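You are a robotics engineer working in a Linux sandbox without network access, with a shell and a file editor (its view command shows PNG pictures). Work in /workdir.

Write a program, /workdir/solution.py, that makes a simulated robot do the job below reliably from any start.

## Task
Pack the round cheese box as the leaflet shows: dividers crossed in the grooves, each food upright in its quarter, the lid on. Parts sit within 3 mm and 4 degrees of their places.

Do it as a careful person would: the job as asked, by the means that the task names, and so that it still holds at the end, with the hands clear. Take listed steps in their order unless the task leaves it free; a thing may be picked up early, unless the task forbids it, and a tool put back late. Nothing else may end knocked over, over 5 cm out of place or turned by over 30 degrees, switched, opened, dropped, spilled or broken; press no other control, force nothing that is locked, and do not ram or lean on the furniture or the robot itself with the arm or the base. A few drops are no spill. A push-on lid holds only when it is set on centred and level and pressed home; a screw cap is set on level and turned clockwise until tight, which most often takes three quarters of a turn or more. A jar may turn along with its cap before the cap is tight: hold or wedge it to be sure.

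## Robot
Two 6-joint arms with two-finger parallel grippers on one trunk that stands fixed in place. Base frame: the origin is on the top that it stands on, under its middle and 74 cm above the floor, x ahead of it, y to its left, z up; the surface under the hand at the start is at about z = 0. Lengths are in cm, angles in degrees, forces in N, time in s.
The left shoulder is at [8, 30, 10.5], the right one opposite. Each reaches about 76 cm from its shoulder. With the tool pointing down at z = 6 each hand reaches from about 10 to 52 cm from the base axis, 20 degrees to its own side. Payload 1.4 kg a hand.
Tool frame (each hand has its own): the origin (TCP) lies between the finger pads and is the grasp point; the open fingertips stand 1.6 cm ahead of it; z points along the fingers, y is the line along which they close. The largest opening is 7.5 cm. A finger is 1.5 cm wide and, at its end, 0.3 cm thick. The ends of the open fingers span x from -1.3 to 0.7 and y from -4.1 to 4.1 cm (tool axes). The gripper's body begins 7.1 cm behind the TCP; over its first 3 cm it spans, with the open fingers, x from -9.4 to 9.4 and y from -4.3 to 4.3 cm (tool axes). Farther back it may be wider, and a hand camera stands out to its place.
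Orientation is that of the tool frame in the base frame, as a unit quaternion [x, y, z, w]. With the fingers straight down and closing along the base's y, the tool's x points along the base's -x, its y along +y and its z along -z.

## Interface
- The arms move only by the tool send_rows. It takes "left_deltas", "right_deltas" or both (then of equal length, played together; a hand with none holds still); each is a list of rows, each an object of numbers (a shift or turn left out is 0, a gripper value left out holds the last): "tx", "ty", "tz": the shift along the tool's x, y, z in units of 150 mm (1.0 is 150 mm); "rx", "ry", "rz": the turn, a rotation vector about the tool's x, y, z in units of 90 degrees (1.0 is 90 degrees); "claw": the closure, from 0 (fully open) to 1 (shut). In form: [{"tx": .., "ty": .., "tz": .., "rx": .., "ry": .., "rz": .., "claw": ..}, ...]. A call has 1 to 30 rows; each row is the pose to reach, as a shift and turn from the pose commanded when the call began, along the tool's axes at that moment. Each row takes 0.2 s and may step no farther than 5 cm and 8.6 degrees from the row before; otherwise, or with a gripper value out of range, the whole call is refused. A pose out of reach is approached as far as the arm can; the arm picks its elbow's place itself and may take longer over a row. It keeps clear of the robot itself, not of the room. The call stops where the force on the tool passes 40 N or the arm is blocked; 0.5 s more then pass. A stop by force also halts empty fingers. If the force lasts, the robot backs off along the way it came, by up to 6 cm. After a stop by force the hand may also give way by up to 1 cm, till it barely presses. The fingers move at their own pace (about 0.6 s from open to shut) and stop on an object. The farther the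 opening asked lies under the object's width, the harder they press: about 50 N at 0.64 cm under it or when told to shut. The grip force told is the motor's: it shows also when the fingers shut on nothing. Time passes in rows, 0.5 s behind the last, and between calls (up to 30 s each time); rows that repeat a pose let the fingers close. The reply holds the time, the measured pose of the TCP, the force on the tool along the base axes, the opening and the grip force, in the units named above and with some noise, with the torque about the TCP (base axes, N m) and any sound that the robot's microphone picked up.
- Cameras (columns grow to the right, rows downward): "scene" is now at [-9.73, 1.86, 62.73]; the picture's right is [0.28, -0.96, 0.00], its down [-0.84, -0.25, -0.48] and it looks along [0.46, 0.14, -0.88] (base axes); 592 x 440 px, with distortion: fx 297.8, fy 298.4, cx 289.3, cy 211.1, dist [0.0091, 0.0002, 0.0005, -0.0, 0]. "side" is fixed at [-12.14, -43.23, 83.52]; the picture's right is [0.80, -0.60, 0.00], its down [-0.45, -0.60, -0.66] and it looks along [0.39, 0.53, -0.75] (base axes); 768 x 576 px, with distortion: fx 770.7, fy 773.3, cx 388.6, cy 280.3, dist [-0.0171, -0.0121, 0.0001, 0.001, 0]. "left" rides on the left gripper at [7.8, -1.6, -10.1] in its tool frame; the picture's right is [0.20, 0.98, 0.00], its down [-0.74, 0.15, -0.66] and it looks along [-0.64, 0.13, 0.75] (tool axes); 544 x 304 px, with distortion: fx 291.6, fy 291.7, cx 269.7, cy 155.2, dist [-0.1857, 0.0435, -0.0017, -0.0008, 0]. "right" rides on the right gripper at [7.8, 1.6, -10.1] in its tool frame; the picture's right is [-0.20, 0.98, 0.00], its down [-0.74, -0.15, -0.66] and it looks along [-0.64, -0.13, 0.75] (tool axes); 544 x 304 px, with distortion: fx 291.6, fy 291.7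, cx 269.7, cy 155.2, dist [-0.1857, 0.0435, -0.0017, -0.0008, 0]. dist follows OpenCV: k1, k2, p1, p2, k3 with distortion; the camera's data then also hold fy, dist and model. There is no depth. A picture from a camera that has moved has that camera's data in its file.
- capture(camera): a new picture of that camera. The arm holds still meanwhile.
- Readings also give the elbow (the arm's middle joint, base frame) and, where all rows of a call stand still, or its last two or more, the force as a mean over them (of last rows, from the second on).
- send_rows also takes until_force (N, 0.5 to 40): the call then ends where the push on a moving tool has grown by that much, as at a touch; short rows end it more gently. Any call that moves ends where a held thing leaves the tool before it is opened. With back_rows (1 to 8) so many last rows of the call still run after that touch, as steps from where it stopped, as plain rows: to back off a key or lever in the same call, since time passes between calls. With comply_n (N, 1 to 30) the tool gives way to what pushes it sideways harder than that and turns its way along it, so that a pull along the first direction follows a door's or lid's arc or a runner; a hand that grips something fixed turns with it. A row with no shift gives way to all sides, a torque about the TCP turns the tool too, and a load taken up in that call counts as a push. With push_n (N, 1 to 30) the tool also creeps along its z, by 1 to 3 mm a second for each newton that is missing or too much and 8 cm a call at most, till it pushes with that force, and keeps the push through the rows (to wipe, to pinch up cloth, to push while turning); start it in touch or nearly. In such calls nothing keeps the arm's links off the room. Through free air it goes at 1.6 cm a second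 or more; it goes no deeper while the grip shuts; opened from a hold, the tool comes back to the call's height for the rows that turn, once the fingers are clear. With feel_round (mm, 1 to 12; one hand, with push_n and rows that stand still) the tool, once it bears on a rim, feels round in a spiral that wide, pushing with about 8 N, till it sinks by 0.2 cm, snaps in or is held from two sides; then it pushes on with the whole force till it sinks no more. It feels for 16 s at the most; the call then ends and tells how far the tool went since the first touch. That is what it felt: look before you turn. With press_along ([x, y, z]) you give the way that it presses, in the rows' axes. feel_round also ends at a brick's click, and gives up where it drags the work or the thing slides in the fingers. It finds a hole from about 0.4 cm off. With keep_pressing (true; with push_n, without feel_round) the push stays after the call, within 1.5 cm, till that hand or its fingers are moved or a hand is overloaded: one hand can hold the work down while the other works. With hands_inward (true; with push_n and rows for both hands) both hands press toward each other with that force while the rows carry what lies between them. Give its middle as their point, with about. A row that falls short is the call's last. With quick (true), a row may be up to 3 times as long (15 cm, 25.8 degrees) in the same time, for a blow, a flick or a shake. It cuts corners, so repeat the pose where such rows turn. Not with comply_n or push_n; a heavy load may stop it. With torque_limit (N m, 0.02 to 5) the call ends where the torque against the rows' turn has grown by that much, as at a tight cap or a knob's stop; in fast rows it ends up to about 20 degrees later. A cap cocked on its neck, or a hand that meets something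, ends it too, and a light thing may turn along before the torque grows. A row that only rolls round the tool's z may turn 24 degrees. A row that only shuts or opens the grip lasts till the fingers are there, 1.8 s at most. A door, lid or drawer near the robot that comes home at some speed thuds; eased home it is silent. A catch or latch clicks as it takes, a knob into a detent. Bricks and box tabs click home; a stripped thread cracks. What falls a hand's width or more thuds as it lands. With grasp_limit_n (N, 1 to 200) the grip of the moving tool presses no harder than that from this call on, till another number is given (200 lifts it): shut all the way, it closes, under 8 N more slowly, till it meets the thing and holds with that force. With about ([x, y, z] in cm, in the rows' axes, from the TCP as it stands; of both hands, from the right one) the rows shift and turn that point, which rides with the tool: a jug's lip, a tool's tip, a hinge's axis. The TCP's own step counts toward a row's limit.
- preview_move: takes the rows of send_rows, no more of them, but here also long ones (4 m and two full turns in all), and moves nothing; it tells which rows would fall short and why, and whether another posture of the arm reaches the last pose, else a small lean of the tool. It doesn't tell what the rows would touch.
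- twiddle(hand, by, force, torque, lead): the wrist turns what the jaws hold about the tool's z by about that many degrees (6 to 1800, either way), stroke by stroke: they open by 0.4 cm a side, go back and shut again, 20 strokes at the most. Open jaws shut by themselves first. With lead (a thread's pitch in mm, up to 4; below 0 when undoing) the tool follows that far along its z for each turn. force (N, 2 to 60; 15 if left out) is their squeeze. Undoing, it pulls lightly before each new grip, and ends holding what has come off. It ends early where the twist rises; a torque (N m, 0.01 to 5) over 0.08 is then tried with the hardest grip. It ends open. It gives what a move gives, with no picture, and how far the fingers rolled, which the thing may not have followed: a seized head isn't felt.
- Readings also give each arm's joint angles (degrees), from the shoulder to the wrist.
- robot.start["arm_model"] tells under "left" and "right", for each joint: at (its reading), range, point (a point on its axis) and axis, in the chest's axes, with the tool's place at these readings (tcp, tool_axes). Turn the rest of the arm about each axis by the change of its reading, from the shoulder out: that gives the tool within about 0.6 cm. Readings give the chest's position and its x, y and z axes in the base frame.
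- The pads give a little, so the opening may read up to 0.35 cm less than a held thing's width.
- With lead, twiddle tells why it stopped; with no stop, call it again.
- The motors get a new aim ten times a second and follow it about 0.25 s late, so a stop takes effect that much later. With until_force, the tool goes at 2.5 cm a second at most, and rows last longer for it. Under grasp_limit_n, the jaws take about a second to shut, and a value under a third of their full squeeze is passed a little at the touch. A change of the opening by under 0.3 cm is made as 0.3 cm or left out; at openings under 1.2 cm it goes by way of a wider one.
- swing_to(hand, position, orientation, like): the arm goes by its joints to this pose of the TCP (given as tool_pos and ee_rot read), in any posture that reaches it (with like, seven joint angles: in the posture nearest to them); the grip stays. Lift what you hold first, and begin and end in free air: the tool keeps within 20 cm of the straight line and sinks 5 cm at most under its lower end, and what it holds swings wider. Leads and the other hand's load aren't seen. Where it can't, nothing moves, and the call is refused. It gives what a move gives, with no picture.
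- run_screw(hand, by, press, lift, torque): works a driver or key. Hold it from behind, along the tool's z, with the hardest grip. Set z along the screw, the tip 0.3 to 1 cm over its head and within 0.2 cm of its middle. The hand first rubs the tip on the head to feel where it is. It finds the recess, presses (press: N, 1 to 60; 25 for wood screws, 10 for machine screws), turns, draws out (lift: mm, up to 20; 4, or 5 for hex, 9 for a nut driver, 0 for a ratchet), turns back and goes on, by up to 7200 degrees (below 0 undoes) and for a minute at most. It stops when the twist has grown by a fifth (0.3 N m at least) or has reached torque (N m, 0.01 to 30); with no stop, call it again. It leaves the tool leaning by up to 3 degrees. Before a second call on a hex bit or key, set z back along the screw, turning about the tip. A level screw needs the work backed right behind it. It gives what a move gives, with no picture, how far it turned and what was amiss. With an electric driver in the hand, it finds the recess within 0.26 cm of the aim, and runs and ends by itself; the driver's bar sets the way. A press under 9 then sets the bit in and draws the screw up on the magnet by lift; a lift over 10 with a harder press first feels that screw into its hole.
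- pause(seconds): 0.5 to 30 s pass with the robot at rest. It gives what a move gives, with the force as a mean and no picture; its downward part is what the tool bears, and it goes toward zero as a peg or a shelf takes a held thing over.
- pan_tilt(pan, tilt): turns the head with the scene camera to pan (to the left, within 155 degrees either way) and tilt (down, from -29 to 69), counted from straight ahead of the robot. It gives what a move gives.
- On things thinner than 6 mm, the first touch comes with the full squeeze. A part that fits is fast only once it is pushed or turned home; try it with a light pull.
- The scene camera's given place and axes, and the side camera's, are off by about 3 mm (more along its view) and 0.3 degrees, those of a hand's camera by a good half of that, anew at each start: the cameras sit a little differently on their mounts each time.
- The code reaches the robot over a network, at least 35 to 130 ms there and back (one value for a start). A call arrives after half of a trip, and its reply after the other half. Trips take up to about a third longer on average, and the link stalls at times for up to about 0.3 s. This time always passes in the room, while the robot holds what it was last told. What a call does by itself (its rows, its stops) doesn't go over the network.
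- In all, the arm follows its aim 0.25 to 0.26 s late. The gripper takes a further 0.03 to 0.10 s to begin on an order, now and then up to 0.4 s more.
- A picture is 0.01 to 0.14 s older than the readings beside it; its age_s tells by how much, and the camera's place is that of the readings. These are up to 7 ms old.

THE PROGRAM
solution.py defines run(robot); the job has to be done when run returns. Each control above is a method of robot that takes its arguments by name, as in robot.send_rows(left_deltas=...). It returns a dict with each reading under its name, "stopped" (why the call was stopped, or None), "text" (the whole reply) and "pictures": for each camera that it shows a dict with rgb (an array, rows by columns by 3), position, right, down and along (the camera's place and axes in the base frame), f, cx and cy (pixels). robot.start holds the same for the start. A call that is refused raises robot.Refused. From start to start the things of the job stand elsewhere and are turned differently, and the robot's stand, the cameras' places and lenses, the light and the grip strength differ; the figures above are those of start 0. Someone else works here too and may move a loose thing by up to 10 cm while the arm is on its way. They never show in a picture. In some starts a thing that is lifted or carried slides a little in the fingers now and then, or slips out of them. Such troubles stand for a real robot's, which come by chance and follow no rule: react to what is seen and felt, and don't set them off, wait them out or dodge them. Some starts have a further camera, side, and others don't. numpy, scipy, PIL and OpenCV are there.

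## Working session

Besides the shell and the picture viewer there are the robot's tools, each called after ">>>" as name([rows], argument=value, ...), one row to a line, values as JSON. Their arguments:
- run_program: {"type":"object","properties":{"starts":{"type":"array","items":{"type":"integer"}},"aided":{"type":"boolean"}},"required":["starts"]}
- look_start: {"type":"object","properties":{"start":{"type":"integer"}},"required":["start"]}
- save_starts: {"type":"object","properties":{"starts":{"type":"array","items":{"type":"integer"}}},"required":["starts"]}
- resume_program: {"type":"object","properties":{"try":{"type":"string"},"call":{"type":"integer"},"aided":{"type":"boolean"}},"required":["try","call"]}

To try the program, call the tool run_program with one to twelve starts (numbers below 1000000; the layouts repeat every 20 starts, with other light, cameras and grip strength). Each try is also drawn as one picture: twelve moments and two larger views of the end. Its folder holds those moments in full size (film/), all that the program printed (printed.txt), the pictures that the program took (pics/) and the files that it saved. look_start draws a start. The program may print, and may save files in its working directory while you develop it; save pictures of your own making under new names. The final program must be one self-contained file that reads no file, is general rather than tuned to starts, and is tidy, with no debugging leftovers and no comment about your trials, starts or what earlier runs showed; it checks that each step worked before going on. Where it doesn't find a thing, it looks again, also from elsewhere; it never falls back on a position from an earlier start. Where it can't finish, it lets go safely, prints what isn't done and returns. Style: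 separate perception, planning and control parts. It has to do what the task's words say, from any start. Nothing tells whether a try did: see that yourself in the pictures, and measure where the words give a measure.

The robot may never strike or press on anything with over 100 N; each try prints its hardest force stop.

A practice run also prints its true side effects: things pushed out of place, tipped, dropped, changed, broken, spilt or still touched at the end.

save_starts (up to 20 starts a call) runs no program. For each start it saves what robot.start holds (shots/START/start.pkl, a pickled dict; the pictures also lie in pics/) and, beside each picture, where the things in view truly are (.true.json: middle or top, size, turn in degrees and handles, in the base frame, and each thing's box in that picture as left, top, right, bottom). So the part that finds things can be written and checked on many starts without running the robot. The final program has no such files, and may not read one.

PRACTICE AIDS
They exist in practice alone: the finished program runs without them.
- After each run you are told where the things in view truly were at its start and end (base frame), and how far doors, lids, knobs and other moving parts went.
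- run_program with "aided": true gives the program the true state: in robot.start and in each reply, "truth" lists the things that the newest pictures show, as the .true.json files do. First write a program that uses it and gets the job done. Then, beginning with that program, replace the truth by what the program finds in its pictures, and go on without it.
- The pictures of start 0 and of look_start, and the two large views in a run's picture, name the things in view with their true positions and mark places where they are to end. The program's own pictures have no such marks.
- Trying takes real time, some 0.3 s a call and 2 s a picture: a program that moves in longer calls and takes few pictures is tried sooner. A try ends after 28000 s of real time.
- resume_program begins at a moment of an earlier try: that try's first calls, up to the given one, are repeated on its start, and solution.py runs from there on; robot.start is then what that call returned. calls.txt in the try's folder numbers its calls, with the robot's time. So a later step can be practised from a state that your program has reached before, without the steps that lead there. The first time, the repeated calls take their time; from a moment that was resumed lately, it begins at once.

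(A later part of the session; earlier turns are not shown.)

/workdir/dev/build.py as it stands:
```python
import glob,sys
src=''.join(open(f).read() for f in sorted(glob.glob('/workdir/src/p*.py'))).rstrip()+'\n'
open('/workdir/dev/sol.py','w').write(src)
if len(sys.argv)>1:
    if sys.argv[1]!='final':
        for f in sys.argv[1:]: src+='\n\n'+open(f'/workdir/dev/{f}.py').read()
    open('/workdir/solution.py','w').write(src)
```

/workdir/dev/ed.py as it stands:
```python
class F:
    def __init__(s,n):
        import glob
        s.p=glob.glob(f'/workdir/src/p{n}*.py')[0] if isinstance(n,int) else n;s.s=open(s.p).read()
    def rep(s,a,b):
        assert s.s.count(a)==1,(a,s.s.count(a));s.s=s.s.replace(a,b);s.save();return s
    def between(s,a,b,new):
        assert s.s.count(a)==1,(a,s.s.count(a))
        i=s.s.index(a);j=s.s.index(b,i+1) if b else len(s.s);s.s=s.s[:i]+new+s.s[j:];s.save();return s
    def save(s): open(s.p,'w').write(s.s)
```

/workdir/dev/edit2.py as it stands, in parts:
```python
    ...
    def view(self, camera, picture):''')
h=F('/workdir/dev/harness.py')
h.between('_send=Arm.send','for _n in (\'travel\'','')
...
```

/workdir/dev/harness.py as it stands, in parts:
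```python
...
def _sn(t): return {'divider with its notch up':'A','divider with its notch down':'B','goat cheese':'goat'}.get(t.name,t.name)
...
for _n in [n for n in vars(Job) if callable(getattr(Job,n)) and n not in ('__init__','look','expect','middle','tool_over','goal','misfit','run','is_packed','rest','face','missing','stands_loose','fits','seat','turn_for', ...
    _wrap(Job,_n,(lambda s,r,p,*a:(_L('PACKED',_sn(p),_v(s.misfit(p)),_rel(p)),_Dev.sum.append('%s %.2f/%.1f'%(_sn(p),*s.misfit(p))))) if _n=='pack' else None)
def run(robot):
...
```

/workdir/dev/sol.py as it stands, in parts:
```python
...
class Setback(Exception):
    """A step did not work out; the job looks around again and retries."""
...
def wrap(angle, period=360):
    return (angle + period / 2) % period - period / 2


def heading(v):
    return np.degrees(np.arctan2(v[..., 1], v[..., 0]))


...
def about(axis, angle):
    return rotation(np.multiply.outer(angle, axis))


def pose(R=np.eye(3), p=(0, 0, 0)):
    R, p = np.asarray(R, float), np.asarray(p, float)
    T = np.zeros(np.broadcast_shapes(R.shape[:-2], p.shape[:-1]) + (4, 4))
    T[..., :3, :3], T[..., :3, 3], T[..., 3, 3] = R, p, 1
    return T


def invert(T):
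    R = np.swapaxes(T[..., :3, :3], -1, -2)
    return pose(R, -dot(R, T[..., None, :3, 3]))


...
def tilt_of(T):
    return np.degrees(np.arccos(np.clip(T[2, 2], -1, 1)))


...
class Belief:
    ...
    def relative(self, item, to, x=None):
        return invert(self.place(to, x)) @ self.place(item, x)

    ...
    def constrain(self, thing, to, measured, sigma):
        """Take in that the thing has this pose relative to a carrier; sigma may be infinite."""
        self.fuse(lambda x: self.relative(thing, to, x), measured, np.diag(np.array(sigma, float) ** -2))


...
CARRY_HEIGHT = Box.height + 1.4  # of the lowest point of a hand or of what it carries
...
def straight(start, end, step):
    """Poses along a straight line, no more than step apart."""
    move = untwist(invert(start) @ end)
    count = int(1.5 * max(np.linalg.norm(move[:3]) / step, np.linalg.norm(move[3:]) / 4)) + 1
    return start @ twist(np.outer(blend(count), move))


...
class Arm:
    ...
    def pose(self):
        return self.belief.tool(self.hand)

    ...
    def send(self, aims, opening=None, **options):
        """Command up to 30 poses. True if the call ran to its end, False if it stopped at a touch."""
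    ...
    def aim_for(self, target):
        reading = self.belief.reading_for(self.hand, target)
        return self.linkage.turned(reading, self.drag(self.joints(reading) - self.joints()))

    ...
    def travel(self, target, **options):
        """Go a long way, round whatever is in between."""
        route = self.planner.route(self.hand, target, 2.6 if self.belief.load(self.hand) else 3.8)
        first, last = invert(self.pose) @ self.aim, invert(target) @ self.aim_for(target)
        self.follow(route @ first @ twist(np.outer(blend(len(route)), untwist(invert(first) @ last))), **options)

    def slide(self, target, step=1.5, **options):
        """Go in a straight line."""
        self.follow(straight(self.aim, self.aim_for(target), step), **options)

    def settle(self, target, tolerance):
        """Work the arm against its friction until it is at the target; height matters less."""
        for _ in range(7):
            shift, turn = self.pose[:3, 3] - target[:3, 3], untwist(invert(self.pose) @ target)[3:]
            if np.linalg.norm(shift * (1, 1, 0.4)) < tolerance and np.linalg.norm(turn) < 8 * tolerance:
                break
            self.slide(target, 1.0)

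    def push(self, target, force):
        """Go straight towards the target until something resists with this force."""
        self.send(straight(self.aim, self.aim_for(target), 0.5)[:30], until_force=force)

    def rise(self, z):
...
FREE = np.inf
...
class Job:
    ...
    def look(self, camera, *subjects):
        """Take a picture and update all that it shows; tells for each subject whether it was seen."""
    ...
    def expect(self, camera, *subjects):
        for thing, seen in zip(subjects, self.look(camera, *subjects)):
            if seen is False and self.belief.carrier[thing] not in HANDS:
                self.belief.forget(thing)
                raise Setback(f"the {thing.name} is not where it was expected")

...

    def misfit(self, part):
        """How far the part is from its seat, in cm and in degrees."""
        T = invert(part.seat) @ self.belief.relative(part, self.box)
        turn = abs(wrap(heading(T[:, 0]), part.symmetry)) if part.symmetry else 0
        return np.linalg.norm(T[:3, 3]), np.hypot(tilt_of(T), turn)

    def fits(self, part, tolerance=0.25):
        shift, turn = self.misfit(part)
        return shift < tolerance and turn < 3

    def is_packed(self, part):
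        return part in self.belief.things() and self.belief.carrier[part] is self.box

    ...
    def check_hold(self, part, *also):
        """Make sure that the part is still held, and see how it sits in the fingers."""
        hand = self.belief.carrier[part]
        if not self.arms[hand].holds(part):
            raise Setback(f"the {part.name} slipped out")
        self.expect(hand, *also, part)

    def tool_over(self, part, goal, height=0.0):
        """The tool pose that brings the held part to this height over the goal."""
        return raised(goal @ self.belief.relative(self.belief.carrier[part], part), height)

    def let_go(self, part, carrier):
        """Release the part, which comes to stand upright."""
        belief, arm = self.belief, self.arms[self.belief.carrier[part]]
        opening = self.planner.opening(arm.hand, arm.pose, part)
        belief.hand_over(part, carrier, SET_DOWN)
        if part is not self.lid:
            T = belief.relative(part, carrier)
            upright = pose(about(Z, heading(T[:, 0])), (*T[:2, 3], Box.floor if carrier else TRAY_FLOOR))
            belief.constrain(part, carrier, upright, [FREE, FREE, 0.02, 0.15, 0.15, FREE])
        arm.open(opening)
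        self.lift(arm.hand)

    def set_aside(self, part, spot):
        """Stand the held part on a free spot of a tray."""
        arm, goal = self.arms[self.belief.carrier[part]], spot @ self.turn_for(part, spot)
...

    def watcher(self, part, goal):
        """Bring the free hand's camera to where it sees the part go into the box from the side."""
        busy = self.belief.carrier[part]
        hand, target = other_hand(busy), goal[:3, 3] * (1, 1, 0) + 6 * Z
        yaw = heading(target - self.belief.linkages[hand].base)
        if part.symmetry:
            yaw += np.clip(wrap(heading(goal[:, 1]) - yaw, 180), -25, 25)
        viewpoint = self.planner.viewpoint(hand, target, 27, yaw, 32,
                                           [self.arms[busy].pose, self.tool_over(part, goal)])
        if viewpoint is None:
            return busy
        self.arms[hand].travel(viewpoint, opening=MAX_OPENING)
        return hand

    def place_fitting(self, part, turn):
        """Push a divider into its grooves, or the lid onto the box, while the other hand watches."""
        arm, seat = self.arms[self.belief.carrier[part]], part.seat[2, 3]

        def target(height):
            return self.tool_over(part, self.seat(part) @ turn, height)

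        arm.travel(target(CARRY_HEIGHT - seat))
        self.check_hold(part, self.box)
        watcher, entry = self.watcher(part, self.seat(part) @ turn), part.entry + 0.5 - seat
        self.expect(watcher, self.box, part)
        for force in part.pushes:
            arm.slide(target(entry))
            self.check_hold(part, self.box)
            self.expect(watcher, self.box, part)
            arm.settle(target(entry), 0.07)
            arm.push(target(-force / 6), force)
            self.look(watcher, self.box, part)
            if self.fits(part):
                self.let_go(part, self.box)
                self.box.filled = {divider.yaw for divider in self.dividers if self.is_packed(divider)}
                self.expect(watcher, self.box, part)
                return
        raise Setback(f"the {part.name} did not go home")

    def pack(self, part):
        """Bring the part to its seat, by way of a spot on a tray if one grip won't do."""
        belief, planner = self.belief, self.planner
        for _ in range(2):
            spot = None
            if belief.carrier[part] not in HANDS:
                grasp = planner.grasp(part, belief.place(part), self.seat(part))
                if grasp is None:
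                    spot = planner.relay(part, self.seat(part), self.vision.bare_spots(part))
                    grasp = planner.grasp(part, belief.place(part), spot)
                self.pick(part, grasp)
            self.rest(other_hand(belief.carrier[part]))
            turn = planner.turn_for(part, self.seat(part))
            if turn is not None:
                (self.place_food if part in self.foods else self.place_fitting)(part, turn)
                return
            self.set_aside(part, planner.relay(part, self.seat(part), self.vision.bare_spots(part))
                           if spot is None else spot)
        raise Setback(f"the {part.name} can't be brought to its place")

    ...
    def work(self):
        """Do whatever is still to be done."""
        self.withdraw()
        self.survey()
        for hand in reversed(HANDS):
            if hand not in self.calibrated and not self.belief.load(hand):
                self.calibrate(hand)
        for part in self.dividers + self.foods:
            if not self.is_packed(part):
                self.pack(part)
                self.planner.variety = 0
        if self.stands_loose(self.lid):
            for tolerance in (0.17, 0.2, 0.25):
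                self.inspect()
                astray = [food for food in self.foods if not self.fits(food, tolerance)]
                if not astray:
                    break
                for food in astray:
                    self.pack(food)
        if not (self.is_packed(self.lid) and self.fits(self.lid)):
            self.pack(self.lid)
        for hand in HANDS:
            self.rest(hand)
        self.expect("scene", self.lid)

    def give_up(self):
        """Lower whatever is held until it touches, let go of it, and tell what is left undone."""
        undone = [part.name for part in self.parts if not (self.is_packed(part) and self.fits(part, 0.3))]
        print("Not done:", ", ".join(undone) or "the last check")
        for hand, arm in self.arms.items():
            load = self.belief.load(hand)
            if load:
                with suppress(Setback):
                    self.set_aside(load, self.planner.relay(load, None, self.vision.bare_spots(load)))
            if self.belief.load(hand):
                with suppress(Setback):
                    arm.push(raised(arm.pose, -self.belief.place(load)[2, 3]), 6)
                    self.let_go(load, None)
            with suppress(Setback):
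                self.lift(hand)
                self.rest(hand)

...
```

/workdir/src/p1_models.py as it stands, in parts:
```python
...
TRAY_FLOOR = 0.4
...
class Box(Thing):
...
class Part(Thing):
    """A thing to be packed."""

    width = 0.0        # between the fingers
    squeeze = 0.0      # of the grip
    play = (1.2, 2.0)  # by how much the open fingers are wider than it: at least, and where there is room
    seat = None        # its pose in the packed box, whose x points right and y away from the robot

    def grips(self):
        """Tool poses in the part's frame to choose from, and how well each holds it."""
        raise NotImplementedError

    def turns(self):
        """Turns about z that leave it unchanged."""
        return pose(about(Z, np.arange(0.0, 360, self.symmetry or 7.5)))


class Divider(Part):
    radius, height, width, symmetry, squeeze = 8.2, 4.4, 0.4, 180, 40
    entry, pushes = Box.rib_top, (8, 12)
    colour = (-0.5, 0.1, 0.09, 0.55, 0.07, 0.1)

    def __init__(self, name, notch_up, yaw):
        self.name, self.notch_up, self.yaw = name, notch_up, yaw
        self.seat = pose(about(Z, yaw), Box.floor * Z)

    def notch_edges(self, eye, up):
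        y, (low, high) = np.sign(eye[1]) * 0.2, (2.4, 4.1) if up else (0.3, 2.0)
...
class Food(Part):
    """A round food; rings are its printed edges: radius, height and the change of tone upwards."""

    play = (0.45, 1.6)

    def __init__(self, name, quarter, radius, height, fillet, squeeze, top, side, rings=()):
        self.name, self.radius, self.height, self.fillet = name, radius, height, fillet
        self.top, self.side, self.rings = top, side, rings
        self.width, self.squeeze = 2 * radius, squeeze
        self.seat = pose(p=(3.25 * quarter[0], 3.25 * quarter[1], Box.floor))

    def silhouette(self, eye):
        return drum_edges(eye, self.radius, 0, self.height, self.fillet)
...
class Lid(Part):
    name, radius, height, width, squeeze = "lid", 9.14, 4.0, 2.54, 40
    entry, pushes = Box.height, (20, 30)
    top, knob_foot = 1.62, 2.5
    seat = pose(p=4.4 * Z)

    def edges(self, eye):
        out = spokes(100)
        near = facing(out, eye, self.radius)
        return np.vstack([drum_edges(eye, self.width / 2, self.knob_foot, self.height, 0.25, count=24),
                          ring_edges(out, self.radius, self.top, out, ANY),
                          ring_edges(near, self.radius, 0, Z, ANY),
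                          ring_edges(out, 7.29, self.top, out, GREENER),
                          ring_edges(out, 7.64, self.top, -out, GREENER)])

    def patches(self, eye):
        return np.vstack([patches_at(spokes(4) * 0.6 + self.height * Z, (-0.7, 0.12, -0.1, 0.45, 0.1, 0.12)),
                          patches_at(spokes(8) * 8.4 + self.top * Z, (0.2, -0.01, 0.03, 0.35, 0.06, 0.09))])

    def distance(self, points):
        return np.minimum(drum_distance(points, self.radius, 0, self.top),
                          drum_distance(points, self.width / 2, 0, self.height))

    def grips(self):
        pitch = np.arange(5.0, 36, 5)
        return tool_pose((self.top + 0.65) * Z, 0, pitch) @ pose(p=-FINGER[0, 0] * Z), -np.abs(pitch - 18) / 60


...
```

```bash
cd /workdir/dev; cat > edit4.py <<'EOF'
from ed import F
F(5).between('    def watcher(self, part, goal):','    def pack(self, part):','''    def place_fitting(self, part, turn):
        """Push a divider into its grooves, or the lid onto the box."""
        arm, entry = self.arms[self.belief.carrier[part]], part.entry - part.seat[2, 3]

        def target(height):
            return self.tool_over(part, self.seat(part) @ turn, height)

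        arm.travel(target(CARRY_HEIGHT - part.seat[2, 3]))
        self.check_hold(part, self.box)
        self.expect("scene", self.box)
        for force in part.pushes:
            arm.slide(target(entry + 0.5))
            self.check_hold(part, self.box)
            self.look("scene", self.box, part)
            arm.settle(target(entry + 0.5), 0.07)
            if part in self.dividers:
                arm.slide(target(entry - 1), 0.5)
                self.check_hold(part, self.box)
                if self.misfit(part)[1] > entry - 0.5 or self.misfit(part)[2] > 2.5:
                    continue
            arm.push(target(-force / 6), force)
            self.look(arm.hand, self.box, part)
            if self.fits(part):
                self.let_go(part, self.box)
                self.box.filled = {divider.yaw for divider in self.dividers if self.is_packed(divider)}
                self.expect(arm.hand, self.box, part)
                return
        raise Setback(f"the {part.name} did not go home")

''').between('    def misfit(self, part):','    def is_packed','''    def misfit(self, part):
        """How far the part is from its seat: sideways, in height and in degrees."""
        T = invert(part.seat) @ self.belief.relative(part, self.box)
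        turn = abs(wrap(heading(T[:, 0]), part.symmetry)) if part.symmetry else 0
        return np.array([np.hypot(*T[:2, 3]), T[2, 3], np.hypot(tilt_of(T), turn)])

    def fits(self, part, allowance=1.0):
        return (self.misfit(part) < allowance * np.array(part.tolerance)).all()

''').rep('for tolerance in (0.17, 0.2, 0.25):','for allowance in (0.7, 0.8, 1.0):').rep('self.fits(food, tolerance)','self.fits(food, allowance)').rep('self.fits(part, 0.3)','self.fits(part, 1.2)').rep('''        if part is not self.lid:
            T = belief.relative(part, carrier)
            upright = pose(about(Z, heading(T[:, 0])), (*T[:2, 3], Box.floor if carrier else TRAY_FLOOR))
            belief.constrain(part, carrier, upright, [FREE, FREE, 0.02, 0.15, 0.15, FREE])
''','''        T = belief.relative(part, carrier)
        if part in self.dividers and carrier:
            seat = part.seat @ pose(about(Z, 180 * round((heading(T[:, 0]) - part.yaw) / 180)))
            belief.constrain(part, carrier, seat, [0.07, 0.04, 0.05, 0.3, 0.2, 0.3])
        elif part is not self.lid:
            upright = pose(about(Z, heading(T[:, 0])), (*T[:2, 3], Box.floor if carrier else TRAY_FLOOR))
            belief.constrain(part, carrier, upright, [FREE, FREE, 0.02, 0.15, 0.15, FREE])
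''')
F(1).rep('''    seat = None        # its pose in the packed box, whose x points right and y away from the robot
''','''    seat = None        # its pose in the packed box, whose x points right and y away from the robot
    tolerance = None   # from that pose: sideways, in height and in degrees
''').rep('entry, pushes = Box.rib_top, (8, 12)','entry, pushes, tolerance = Box.rib_top, (5, 8, 12), (0.5, 0.22, 2.0)').rep('entry, pushes = Box.height, (20, 30)','entry, pushes, tolerance = Box.height, (20, 30), (0.5, 0.15, 1.5)').rep('    play = (0.45, 1.6)\n','    play, tolerance = (0.45, 1.6), (0.25, 0.3, 3.0)\n')
F(4).rep('''        """Go straight towards the target until something resists with this force."""
        self.send(straight(self.aim, self.aim_for(target), 0.5)[:30], until_force=force)
''','''        """Go straight towards the target until something resists with this force, or one that can be felt."""
        self.send(straight(self.aim, self.aim_for(target), 0.5)[:30], until_force=max(force, 16))
''')
F('/workdir/dev/harness.py').rep("'%s %.2f/%.1f'%(_sn(p),*s.misfit(p))","'%s %.2f/%.2f/%.1f'%(_sn(p)[:2],*s.misfit(p))")
EOF
python edit4.py && python build.py harness && python -c "import sol"
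```

```text
(no output)
```

>>> run_program(starts=[40,42,43,44,46,47,48,49,50,51,53,54], aided=true)

```text
start 40: the program ran to its end; ended at 378 s after 200 calls; force stops 0; side effects: none; picture: runs/012_start40/film.png
truly, at the start (base frame, cm): round cheese box middle [28.3, 14.6, 2.8], turned -62.0 degrees; notched divider middle [35.5, -11.7, 2.6], turned -90.0 degrees; notched divider middle [40.0, -11.7, 2.6], turned -90.0 degrees; waxed cheddar truckle middle [19.3, -16.6, 2.3], turned -90.0 degrees; cracker stack middle [19.3, -6.6, 2.5], turned -90.0 degrees; herb goat cheese middle [28.0, -16.6, 2.2], turned -90.0 degrees; fig chutney jar middle [28.0, -6.6, 2.6], turned -90.0 degrees; round box lid middle [29.3, 42.5, 2.4], turned -91.0 degrees; lid tray middle [29.3, 42.5, 0.6], turned -91.0 degrees; picnic cheese box leaflet middle [56.8, 14.6, 13.3], turned -93.0 degrees; picnic tray middle [28.8, -11.6, 1.0], turned -90.0 degrees
truly, at the end (base frame, cm): round cheese box middle [28.3, 14.7, 2.8], turned -62.0 degrees; notched divider middle [28.2, 14.7, 2.7], turned -62.0 degrees; notched divider middle [28.2, 14.7, 2.7], turned -152.0 degrees; waxed cheddar truckle middle [32.5, 13.4, 2.4], turned -32.0 degrees; cracker stack middle [29.6, 19.1, 2.6], turned 50.0 degrees; herb goat cheese middle [24.0, 16.0, 2.3], turned -40.0 degrees; fig chutney jar middle [26.9, 10.4, 2.7], turned -63.0 degrees; round box lid middle [28.3, 14.8, 6.4], turned -153.0 degrees; green napkin middle [17.9, 84.6, 2.0], its own corners [[8.5, 80.9, 0.1], [13.8, 91.7, 0.1], [15.7, 88.2, 2.9], [27.3, 74.1, 0.1]], 25% lying open; picnic tray middle [28.8, -11.6, 1.0], turned -90.0 degrees
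A 0.04/-0.01/0.1 B 0.01/-0.01/0.1 ch 0.16/-0.00/0.0 cr 0.04/-0.00/0.0 go 0.16/0.00/0.0 ja 0.13/0.00/0.0 li 0.23/0.12/0.2 t378 cpu50 pics69 calls200

start 42: the program ran to its end; ended at 640 s after 278 calls; force stops 0; side effects: none; picture: runs/012_start42/film.png
truly, at the start (base frame, cm): round cheese box middle [27.7, 15.6, 2.8], turned -87.0 degrees; notched divider middle [35.5, -12.6, 2.6], turned -89.0 degrees; notched divider middle [40.0, -12.5, 2.6], turned -89.0 degrees; waxed cheddar truckle middle [19.4, -17.8, 2.3], turned -89.0 degrees; cracker stack middle [19.3, -7.8, 2.5], turned -89.0 degrees; herb goat cheese middle [28.1, -17.7, 2.2], turned -89.0 degrees; fig chutney jar middle [28.0, -7.7, 2.6], turned -89.0 degrees; round box lid middle [28.6, 40.5, 2.4], turned -93.0 degrees; lid tray middle [28.6, 40.5, 0.6], turned -93.0 degrees; picnic cheese box leaflet middle [54.8, 13.1, 13.3], turned -91.0 degrees; picnic tray middle [28.8, -12.6, 1.0], turned -89.0 degrees
truly, at the end (base frame, cm): round cheese box middle [27.7, 15.7, 2.8], turned -87.0 degrees; notched divider middle [27.7, 15.7, 2.7], turned -87.0 degrees; notched divider middle [27.8, 15.6, 2.7], turned 3.0 degrees; waxed cheddar truckle middle [31.0, 12.6, 2.4], turned -57.0 degrees; cracker stack middle [30.8, 19.0, 2.6], turned 26.0 degrees; herb goat cheese middle [24.3, 18.6, 2.3], turned -27.0 degrees; fig chutney jar middle [24.7, 12.3, 2.7], turned -87.0 degrees; round box lid middle [27.7, 15.8, 6.4], turned -139.0 degrees; green napkin middle [17.9, 84.6, 2.0], its own corners [[8.5, 80.9, 0.1], [13.8, 91.7, 0.1], [15.7, 88.2, 2.9], [27.3, 74.1, 0.1]], 25% lying open; picnic tray middle [28.8, -12.6, 1.0], turned -89.0 degrees
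Setback: the box is not where it was expected
Setback: the box is not where it was expected
Setback: the box is not where it was expected
Setback: the box is not where it was expected
Setback: the left hand was stopped: stopped in row 6 (left hand): the held thing left the tool; the commanded pose is now the measured one
A 0.04/-0.01/0.1 B 0.06/0.00/0.1 ch 0.18/-0.00/0.0 cr 0.04/0.00/0.0 go 0.05/0.00/0.0 ja 0.19/0.00/0.0 li 0.25/0.11/0.6 t639 cpu72 pics106 calls278

start 43: the program ran to its end; ended at 563 s after 287 calls; force stops 0; side effects: none; picture: runs/012_start43/film.png
truly, at the start (base frame, cm): round cheese box middle [30.7, 10.2, 2.8], turned -94.0 degrees; notched divider middle [39.7, -17.1, 2.6], turned -91.0 degrees; notched divider middle [44.2, -17.2, 2.6], turned -91.0 degrees; waxed cheddar truckle middle [23.4, -21.8, 2.3], turned -91.0 degrees; cracker stack middle [23.6, -11.8, 2.5], turned -91.0 degrees; herb goat cheese middle [32.1, -22.0, 2.2], turned -91.0 degrees; fig chutney jar middle [32.3, -12.0, 2.6], turned -91.0 degrees; round box lid middle [33.1, 34.8, 2.4], turned -88.0 degrees; lid tray middle [33.1, 34.8, 0.6], turned -88.0 degrees; picnic tray middle [33.0, -17.0, 1.0], turned -91.0 degrees; picnic cheese box leaflet middle [59.8, 11.6, 13.3], turned -90.0 degrees
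truly, at the end (base frame, cm): round cheese box middle [30.7, 10.4, 2.8], turned -96.0 degrees; notched divider middle [30.7, 10.4, 2.7], turned -96.0 degrees; notched divider middle [30.7, 10.3, 2.7], turned 174.0 degrees; waxed cheddar truckle middle [33.4, 6.7, 2.4], turned -66.0 degrees; cracker stack middle [34.2, 13.3, 2.6], turned 13.0 degrees; herb goat cheese middle [27.9, 13.9, 2.3], turned -27.0 degrees; fig chutney jar middle [27.0, 7.6, 2.7], turned -94.0 degrees; round box lid middle [30.7, 10.4, 6.4], turned -153.0 degrees; lid tray middle [33.1, 34.8, 0.6], turned -88.0 degrees; picnic cheese box leaflet middle [59.8, 11.6, 13.3], turned -90.0 degrees; picnic tray middle [33.0, -17.0, 1.0], turned -91.0 degrees
Setback: the divider with its notch down did not go home
Setback: the left hand was stopped: stopped in row 7 (left hand): the held thing left the tool; the commanded pose is now the measured one
Setback: there is no clear route for the left hand
Setback: there is no clear route for the left hand
Setback: there is no clear route for the left hand
Setback: there is no clear route for the left hand
Setback: there is no clear route for the left hand
Setback: there is no clear route for the left hand
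Setback: there is no clear route for the left hand
Setback: there is no clear route for the left hand
Setback: there is no clear route for the left hand
Setback: there is no clear route for the left hand
Setback: there is no clear route for the left hand
Setback: there is no clear route for the left hand
Not done: the last check
A 0.02/-0.01/0.1 B 0.04/0.00/0.1 ch 0.08/0.00/0.0 cr 0.04/0.00/0.0 go 0.10/0.01/0.0 ja 0.27/0.01/0.0 ja 0.11/0.00/0.0 li 0.02/0.14/0.2 t563 cpu79 pics107 calls287

start 44: the program ran to its end; ended at 576 s after 273 calls; force stops 0; side effects: none; picture: runs/012_start44/film.png
truly, at the start (base frame, cm): round cheese box middle [27.4, 16.6, 2.8], turned -97.0 degrees; notched divider middle [34.2, -12.2, 2.6], turned -93.0 degrees; notched divider middle [38.7, -12.4, 2.6], turned -93.0 degrees; waxed cheddar truckle middle [17.7, -16.4, 2.3], turned -93.0 degrees; cracker stack middle [18.2, -6.5, 2.5], turned -93.0 degrees; herb goat cheese middle [26.4, -16.9, 2.2], turned -93.0 degrees; fig chutney jar middle [26.9, -6.9, 2.6], turned -93.0 degrees; round box lid middle [28.0, 41.8, 2.4], turned -89.0 degrees; lid tray middle [28.0, 41.8, 0.6], turned -89.0 degrees; picnic cheese box leaflet middle [55.9, 14.3, 13.3], turned -92.0 degrees; picnic tray middle [27.5, -11.9, 1.0], turned -93.0 degrees
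truly, at the end (base frame, cm): round cheese box middle [27.5, 16.6, 2.8], turned -97.0 degrees; notched divider middle [27.5, 16.6, 2.7], turned -97.0 degrees; notched divider middle [27.6, 16.5, 2.7], turned -7.0 degrees; waxed cheddar truckle middle [30.3, 13.0, 2.4], turned -70.0 degrees; cracker stack middle [31.0, 19.3, 2.6], turned 20.0 degrees; herb goat cheese middle [24.8, 20.2, 2.3], turned -78.0 degrees; fig chutney jar middle [23.8, 13.8, 2.7], turned -100.0 degrees; round box lid middle [27.6, 16.6, 6.4], turned -141.0 degrees; green napkin middle [17.9, 84.6, 2.0], its own corners [[8.5, 80.9, 0.1], [13.8, 91.7, 0.1], [15.7, 88.2, 2.9], [27.3, 74.1, 0.1]], 25% lying open; picnic tray middle [27.5, -11.9, 1.0], turned -93.0 degrees
Setback: the box is not where it was expected
Setback: the box is not where it was expected
Setback: the box is not where it was expected
A 0.03/-0.01/0.2 B 0.03/0.01/0.2 ch 0.19/-0.00/0.0 cr 0.08/0.00/0.0 go 0.21/0.00/0.0 ja 0.11/0.00/0.0 ch 0.07/-0.00/0.0 li 0.09/0.13/0.4 t576 cpu68 pics100 calls273

start 46: the program ran to its end; ended at 1106 s after 473 calls; force stops 0; side effects: none; picture: runs/012_start46/film.png
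truly, at the start (base frame, cm): round cheese box middle [30.4, 9.6, 2.8], turned -90.0 degrees; notched divider middle [39.9, -16.2, 2.6], turned -90.0 degrees; notched divider middle [44.4, -16.2, 2.6], turned -90.0 degrees; waxed cheddar truckle middle [23.7, -21.4, 2.3], turned -90.0 degrees; cracker stack middle [23.6, -11.4, 2.5], turned -90.0 degrees; herb goat cheese middle [32.4, -21.3, 2.2], turned -90.0 degrees; fig chutney jar middle [32.3, -11.3, 2.6], turned -90.0 degrees; round box lid middle [33.1, 34.3, 2.4], turned -84.0 degrees; lid tray middle [33.1, 34.3, 0.6], turned -84.0 degrees; picnic tray middle [33.2, -16.3, 1.0], turned -90.0 degrees; picnic cheese box leaflet middle [60.6, 10.1, 13.3], turned -93.0 degrees
truly, at the end (base frame, cm): round cheese box middle [30.4, 9.7, 2.8], turned -89.0 degrees; notched divider middle [30.4, 9.7, 2.7], turned -89.0 degrees; notched divider middle [30.3, 9.7, 2.7], turned -179.0 degrees; waxed cheddar truckle middle [33.5, 6.5, 2.4], turned -66.0 degrees; cracker stack middle [33.6, 13.0, 2.6], turned 20.0 degrees; herb goat cheese middle [27.2, 12.9, 2.3], turned -72.0 degrees; fig chutney jar middle [27.3, 6.5, 2.7], turned -81.0 degrees; round box lid middle [29.2, -15.3, 2.4], turned 179.0 degrees; green napkin middle [22.9, 79.6, 2.0], its own corners [[13.5, 75.9, 0.1], [18.8, 86.7, 0.1], [20.7, 83.2, 2.9], [32.3, 69.1, 0.1]], 25% lying open; picnic tray middle [33.2, -16.3, 1.0], turned -90.0 degrees
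Setback: the box is not where it was expected
Setback: the box is not where it was expected
Setback: the box is not where it was expected
Setback: the box is not where it was expected
Setback: the box is not where it was expected
Setback: the box is not where it was expected
Setback: the box is not where it was expected
Setback: the box is not where it was expected
Setback: the box is not where it was expected
Setback: the box is not where it was expected
Setback: the box is not where it was expected
Setback: the box is not where it was expected
Setback: the box is not where it was expected
Setback: the box is not where it was expected
Not done: divider with its notch up, divider with its notch down, cheddar, crackers, goat cheese, jar, lid
A 0.01/-0.01/0.2 B 0.02/0.00/0.1 ch 0.11/-0.00/0.0 cr 0.04/0.00/0.0 go 0.41/0.01/0.0 ja 0.20/0.00/0.0 go 0.16/0.00/0.0 t1106 cpu104 pics166 calls473

start 47: the program ran to its end; ended at 334 s after 196 calls; force stops 0; side effects: none; picture: runs/012_start47/film.png
truly, at the start (base frame, cm): round cheese box middle [27.7, 30.7, 2.8], turned -101.0 degrees; notched divider middle [34.2, 6.4, 2.6], turned -92.0 degrees; notched divider middle [38.7, 6.3, 2.6], turned -92.0 degrees; waxed cheddar truckle middle [17.9, 1.9, 2.3], turned -92.0 degrees; cracker stack middle [18.1, 11.9, 2.5], turned -92.0 degrees; herb goat cheese middle [26.5, 1.6, 2.2], turned -92.0 degrees; fig chutney jar middle [26.8, 11.6, 2.6], turned -92.0 degrees; round box lid middle [29.0, 54.7, 2.4], turned -86.0 degrees; picnic cheese box leaflet middle [54.7, 27.9, 13.3], turned -91.0 degrees; picnic tray middle [27.5, 6.6, 1.0], turned -92.0 degrees; lid tray middle [29.0, 54.7, 0.6], turned -86.0 degrees
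truly, at the end (base frame, cm): round cheese box middle [27.8, 30.7, 2.8], turned -101.0 degrees; notched divider middle [27.8, 30.7, 2.7], turned 79.0 degrees; notched divider middle [27.8, 30.7, 2.7], turned -11.0 degrees; waxed cheddar truckle middle [30.3, 27.0, 2.4], turned -82.0 degrees; cracker stack middle [31.5, 33.2, 2.6], turned -6.0 degrees; herb goat cheese middle [25.2, 34.5, 2.3], turned -95.0 degrees; fig chutney jar middle [24.0, 28.1, 2.7], turned -20.0 degrees; round box lid middle [27.8, 30.7, 6.4], turned -131.0 degrees; lid tray middle [29.0, 54.7, 0.6], turned -86.0 degrees; green napkin middle [17.9, 99.6, 2.0], its own corners [[8.5, 95.9, 0.1], [13.8, 106.7, 0.1], [15.7, 103.2, 2.9], [27.3, 89.1, 0.1]], 25% lying open
A 0.02/-0.01/0.1 B 0.01/-0.01/0.1 ch 0.15/0.00/0.0 cr 0.05/0.00/0.0 go 0.10/0.00/0.0 ja 0.08/0.00/0.0 li 0.23/0.10/0.3 t334 cpu49 pics72 calls196

start 48: the program ran to its end; ended at 439 s after 237 calls; force stops 0; side effects: none; picture: runs/012_start48/film.png
truly, at the start (base frame, cm): round cheese box middle [30.8, 10.0, 2.8], turned -81.0 degrees; notched divider middle [39.5, -17.8, 2.6], turned -92.0 degrees; notched divider middle [44.0, -18.0, 2.6], turned -92.0 degrees; waxed cheddar truckle middle [23.1, -22.1, 2.3], turned -92.0 degrees; cracker stack middle [23.5, -12.1, 2.5], turned -92.0 degrees; herb goat cheese middle [31.8, -22.5, 2.2], turned -92.0 degrees; fig chutney jar middle [32.2, -12.5, 2.6], turned -92.0 degrees; round box lid middle [33.3, 36.3, 2.4], turned -100.0 degrees; lid tray middle [33.3, 36.3, 0.6], turned -100.0 degrees; picnic tray middle [32.8, -17.5, 1.0], turned -92.0 degrees; picnic cheese box leaflet middle [60.4, 10.6, 13.3], turned -87.0 degrees
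truly, at the end (base frame, cm): round cheese box middle [30.4, 10.1, 2.8], turned -80.0 degrees; notched divider middle [30.3, 10.1, 2.7], turned -80.0 degrees; notched divider middle [30.3, 10.1, 2.7], turned -169.0 degrees; waxed cheddar truckle middle [34.0, 7.4, 2.4], turned -38.0 degrees; cracker stack middle [33.0, 13.9, 2.6], turned 30.0 degrees; herb goat cheese middle [26.5, 12.6, 2.3], turned -60.0 degrees; fig chutney jar middle [27.7, 6.3, 2.7], turned -67.0 degrees; round box lid middle [30.4, 10.2, 6.4], turned -150.0 degrees; picnic tray middle [32.8, -17.5, 1.0], turned -92.0 degrees; green napkin middle [22.9, 79.6, 2.0], its own corners [[13.5, 75.9, 0.1], [18.8, 86.7, 0.1], [20.7, 83.2, 2.9], [32.3, 69.1, 0.1]], 25% lying open
A 0.05/-0.01/0.1 B 0.02/-0.01/0.0 ch 0.13/0.00/0.0 cr 0.02/0.00/0.0 go 0.60/0.01/0.0 ja 0.04/0.00/0.0 go 0.17/0.00/0.0 li 0.14/0.07/0.2 t438 cpu60 pics79 calls237

start 49: the program ran to its end; ended at 382 s after 202 calls; force stops 0; side effects: none; picture: runs/012_start49/film.png
truly, at the start (base frame, cm): round cheese box middle [31.6, 11.7, 2.8], turned -99.0 degrees; notched divider middle [40.0, -18.6, 2.6], turned -99.0 degrees; notched divider middle [44.5, -19.2, 2.6], turned -99.0 degrees; waxed cheddar truckle middle [23.3, -21.1, 2.3], turned -99.0 degrees; cracker stack middle [24.7, -11.2, 2.5], turned -99.0 degrees; herb goat cheese middle [31.9, -22.4, 2.2], turned -99.0 degrees; fig chutney jar middle [33.3, -12.5, 2.6], turned -99.0 degrees; round box lid middle [33.9, 35.0, 2.4], turned -89.0 degrees; lid tray middle [33.9, 35.0, 0.6], turned -89.0 degrees; picnic tray middle [33.4, -17.6, 1.0], turned -99.0 degrees; picnic cheese box leaflet middle [59.1, 10.0, 13.3], turned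 -90.0 degrees
truly, at the end (base frame, cm): round cheese box middle [32.4, 12.7, 2.8], turned -99.0 degrees; notched divider middle [32.3, 12.7, 2.7], turned -99.0 degrees; notched divider middle [32.3, 12.6, 2.7], turned 171.0 degrees; waxed cheddar truckle middle [34.9, 8.9, 2.4], turned -33.0 degrees; cracker stack middle [36.1, 15.3, 2.6], turned 6.0 degrees; herb goat cheese middle [29.6, 16.3, 2.3], turned -40.0 degrees; fig chutney jar middle [28.6, 10.0, 2.7], turned -93.0 degrees; round box lid middle [32.4, 12.8, 6.4], turned -135.0 degrees; picnic tray middle [33.4, -17.6, 1.0], turned -99.0 degrees; green napkin middle [22.9, 79.6, 2.0], its own corners [[13.5, 75.9, 0.1], [18.8, 86.7, 0.1], [20.7, 83.2, 2.9], [32.3, 69.1, 0.1]], 25% lying open
A 0.03/-0.01/0.2 B 0.03/-0.01/0.1 ch 0.02/-0.00/0.0 cr 0.04/0.00/0.0 go 0.10/0.00/0.0 ja 0.06/0.00/0.0 li 0.07/0.14/0.3 t382 cpu52 pics69 calls202

start 50: the program ran to its end; ended at 384 s after 207 calls; force stops 0; side effects: none; picture: runs/012_start50/film.png
truly, at the start (base frame, cm): round cheese box middle [30.4, 10.7, 2.8], turned -68.0 degrees; notched divider middle [39.8, -17.1, 2.6], turned -97.0 degrees; notched divider middle [44.2, -17.7, 2.6], turned -97.0 degrees; waxed cheddar truckle middle [23.1, -20.1, 2.3], turned -97.0 degrees; cracker stack middle [24.3, -10.2, 2.5], turned -97.0 degrees; herb goat cheese middle [31.7, -21.2, 2.2], turned -97.0 degrees; fig chutney jar middle [32.9, -11.3, 2.6], turned -97.0 degrees; round box lid middle [34.3, 36.8, 2.4], turned -93.0 degrees; lid tray middle [34.3, 36.8, 0.6], turned -93.0 degrees; picnic tray middle [33.1, -16.3, 1.0], turned -97.0 degrees; picnic cheese box leaflet middle [60.9, 9.7, 13.3], turned -88.0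 degrees
truly, at the end (base frame, cm): round cheese box middle [30.5, 10.8, 2.8], turned -68.0 degrees; notched divider middle [30.6, 10.8, 2.7], turned -68.0 degrees; notched divider middle [30.6, 10.8, 2.7], turned -158.0 degrees; waxed cheddar truckle middle [34.6, 9.0, 2.4], turned -52.0 degrees; cracker stack middle [32.4, 15.1, 2.6], turned -142.0 degrees; herb goat cheese middle [26.4, 12.5, 2.3], turned -11.0 degrees; fig chutney jar middle [28.8, 6.5, 2.7], turned -67.0 degrees; round box lid middle [30.6, 10.9, 6.4], turned -146.0 degrees; picnic tray middle [33.1, -16.3, 1.0], turned -97.0 degrees; green napkin middle [22.9, 79.6, 2.0], its own corners [[13.5, 75.9, 0.1], [18.8, 86.7, 0.1], [20.7, 83.2, 2.9], [32.3, 69.1, 0.1]], 25% lying open
A 0.02/-0.01/0.1 B 0.01/0.02/0.1 ch 0.07/-0.00/0.0 cr 0.09/0.00/0.0 go 0.18/0.00/0.0 ja 0.10/0.00/0.0 li 0.08/0.12/0.4 t384 cpu52 pics69 calls207

start 51: the program ran to its end; ended at 423 s after 232 calls; force stops 0; side effects: none; picture: runs/012_start51/film.png
truly, at the start (base frame, cm): round cheese box middle [27.5, 17.1, 2.8], turned -94.0 degrees; notched divider middle [35.0, -10.9, 2.6], turned -88.0 degrees; notched divider middle [39.5, -10.7, 2.6], turned -88.0 degrees; waxed cheddar truckle middle [19.0, -16.6, 2.3], turned -88.0 degrees; cracker stack middle [18.6, -6.6, 2.5], turned -88.0 degrees; herb goat cheese middle [27.7, -16.2, 2.2], turned -88.0 degrees; fig chutney jar middle [27.3, -6.2, 2.6], turned -88.0 degrees; round box lid middle [28.0, 39.9, 2.4], turned -87.0 degrees; lid tray middle [28.0, 39.9, 0.6], turned -87.0 degrees; picnic cheese box leaflet middle [55.3, 16.1, 13.3], turned -86.0 degrees; picnic tray middle [28.3, -11.2, 1.0], turned -88.0 degrees
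truly, at the end (base frame, cm): round cheese box middle [27.5, 17.4, 2.8], turned -94.0 degrees; notched divider middle [27.5, 17.5, 2.7], turned -94.0 degrees; notched divider middle [27.5, 17.5, 2.7], turned -4.0 degrees; waxed cheddar truckle middle [30.4, 14.0, 2.4], turned -62.0 degrees; cracker stack middle [30.9, 20.4, 2.6], turned 28.0 degrees; herb goat cheese middle [24.5, 21.0, 2.3], turned -39.0 degrees; fig chutney jar middle [24.0, 14.5, 2.7], turned -92.0 degrees; round box lid middle [27.5, 17.5, 6.4], turned -137.0 degrees; green napkin middle [17.9, 84.6, 2.0], its own corners [[8.5, 80.9, 0.1], [13.8, 91.7, 0.1], [15.7, 88.2, 2.9], [27.3, 74.1, 0.1]], 25% lying open; picnic tray middle [28.3, -11.2, 1.0], turned -88.0 degrees
A 0.06/-0.01/0.2 B 0.03/-0.00/0.1 ch 0.21/-0.00/0.0 cr 0.05/-0.00/0.0 go 0.09/0.00/0.0 ja 0.07/0.00/0.0 ch 0.14/-0.00/0.0 li 0.21/0.11/0.2 t423 cpu63 pics82 calls232

start 53: the program ran to its end; ended at 451 s after 243 calls; force stops 0; side effects: none; picture: runs/012_start53/film.png
truly, at the start (base frame, cm): round cheese box middle [22.2, 20.4, 2.8], turned -84.0 degrees; notched divider middle [29.2, -7.4, 2.6], turned -105.0 degrees; notched divider middle [33.6, -8.5, 2.6], turned -105.0 degrees; waxed cheddar truckle middle [12.3, -8.1, 2.3], turned -105.0 degrees; cracker stack middle [14.8, 1.6, 2.5], turned -105.0 degrees; herb goat cheese middle [20.7, -10.3, 2.2], turned -105.0 degrees; fig chutney jar middle [23.2, -0.6, 2.6], turned -105.0 degrees; round box lid middle [24.1, 46.4, 2.4], turned -87.0 degrees; picnic cheese box leaflet middle [50.5, 20.1, 13.3], turned -92.0 degrees; lid tray middle [24.1, 46.4, 0.6], turned -87.0 degrees; picnic tray middle [22.7, -5.7, 1.0], turned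 -105.0 degrees
truly, at the end (base frame, cm): round cheese box middle [22.2, 20.4, 2.8], turned -85.0 degrees; notched divider middle [22.2, 20.4, 2.7], turned -85.0 degrees; notched divider middle [22.2, 20.3, 2.7], turned 5.0 degrees; waxed cheddar truckle middle [25.7, 17.6, 2.4], turned -55.0 degrees; cracker stack middle [25.0, 23.8, 2.6], turned 21.0 degrees; herb goat cheese middle [18.6, 23.3, 2.3], turned -76.0 degrees; fig chutney jar middle [19.3, 17.0, 2.7], turned -115.0 degrees; round box lid middle [22.4, 20.4, 6.4], turned -141.0 degrees; green napkin middle [12.9, 89.6, 2.0], its own corners [[3.5, 85.9, 0.1], [8.8, 96.7, 0.1], [10.7, 93.2, 2.9], [22.3, 79.1, 0.1]], 25% lying open; picnic tray middle [22.7, -5.7, 1.0], turned -105.0 degrees; lid tray middle [24.1, 46.4, 0.6], turned -87.0 degrees
Setback: the box is not where it was expected
A 0.02/-0.00/0.1 B 0.03/-0.01/0.3 ch 0.24/-0.00/0.0 cr 0.12/-0.00/0.0 go 0.25/0.00/0.0 ja 0.18/0.00/0.0 ch 0.17/-0.00/0.0 li 0.01/0.11/0.1 t450 cpu62 pics86 calls243

start 54: the program ran to its end; ended at 462 s after 237 calls; force stops 0; side effects: none; picture: runs/012_start54/film.png
truly, at the start (base frame, cm): round cheese box middle [28.1, 14.9, 2.8], turned -97.0 degrees; notched divider middle [36.8, -10.5, 2.6], turned -90.0 degrees; notched divider middle [41.3, -10.5, 2.6], turned -90.0 degrees; waxed cheddar truckle middle [20.6, -15.5, 2.3], turned -90.0 degrees; cracker stack middle [20.6, -5.5, 2.5], turned -90.0 degrees; herb goat cheese middle [29.3, -15.5, 2.2], turned -90.0 degrees; fig chutney jar middle [29.3, -5.5, 2.6], turned -90.0 degrees; round box lid middle [28.2, 39.8, 2.4], turned -87.0 degrees; lid tray middle [28.2, 39.8, 0.6], turned -87.0 degrees; picnic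 cheese box leaflet middle [57.0, 13.6, 13.3], turned -88.0 degrees; picnic tray middle [30.1, -10.5, 1.0], turned -90.0 degrees
truly, at the end (base frame, cm): round cheese box middle [28.4, 15.1, 2.8], turned -96.0 degrees; notched divider middle [28.5, 15.1, 2.7], turned -96.0 degrees; notched divider middle [28.5, 15.1, 2.7], turned -6.0 degrees; waxed cheddar truckle middle [31.3, 11.7, 2.4], turned -66.0 degrees; cracker stack middle [32.0, 17.9, 2.6], turned 17.0 degrees; herb goat cheese middle [25.7, 18.7, 2.3], turned -81.0 degrees; fig chutney jar middle [24.8, 12.3, 2.7], turned -103.0 degrees; round box lid middle [28.5, 15.2, 6.4], turned -145.0 degrees; green napkin middle [17.9, 84.6, 2.0], its own corners [[8.5, 80.9, 0.1], [13.8, 91.7, 0.1], [15.7, 88.2, 2.9], [27.3, 74.1, 0.1]], 25% lying open; picnic tray middle [30.1, -10.5, 1.0], turned -90.0 degrees
A 0.02/-0.02/0.2 B 0.05/-0.00/0.1 ch 0.16/-0.01/0.0 cr 0.06/0.00/0.0 go 0.16/0.00/0.0 ja 0.22/0.00/0.0 ja 0.09/0.00/0.0 li 0.12/0.13/0.6 t462 cpu61 pics79 calls237
```

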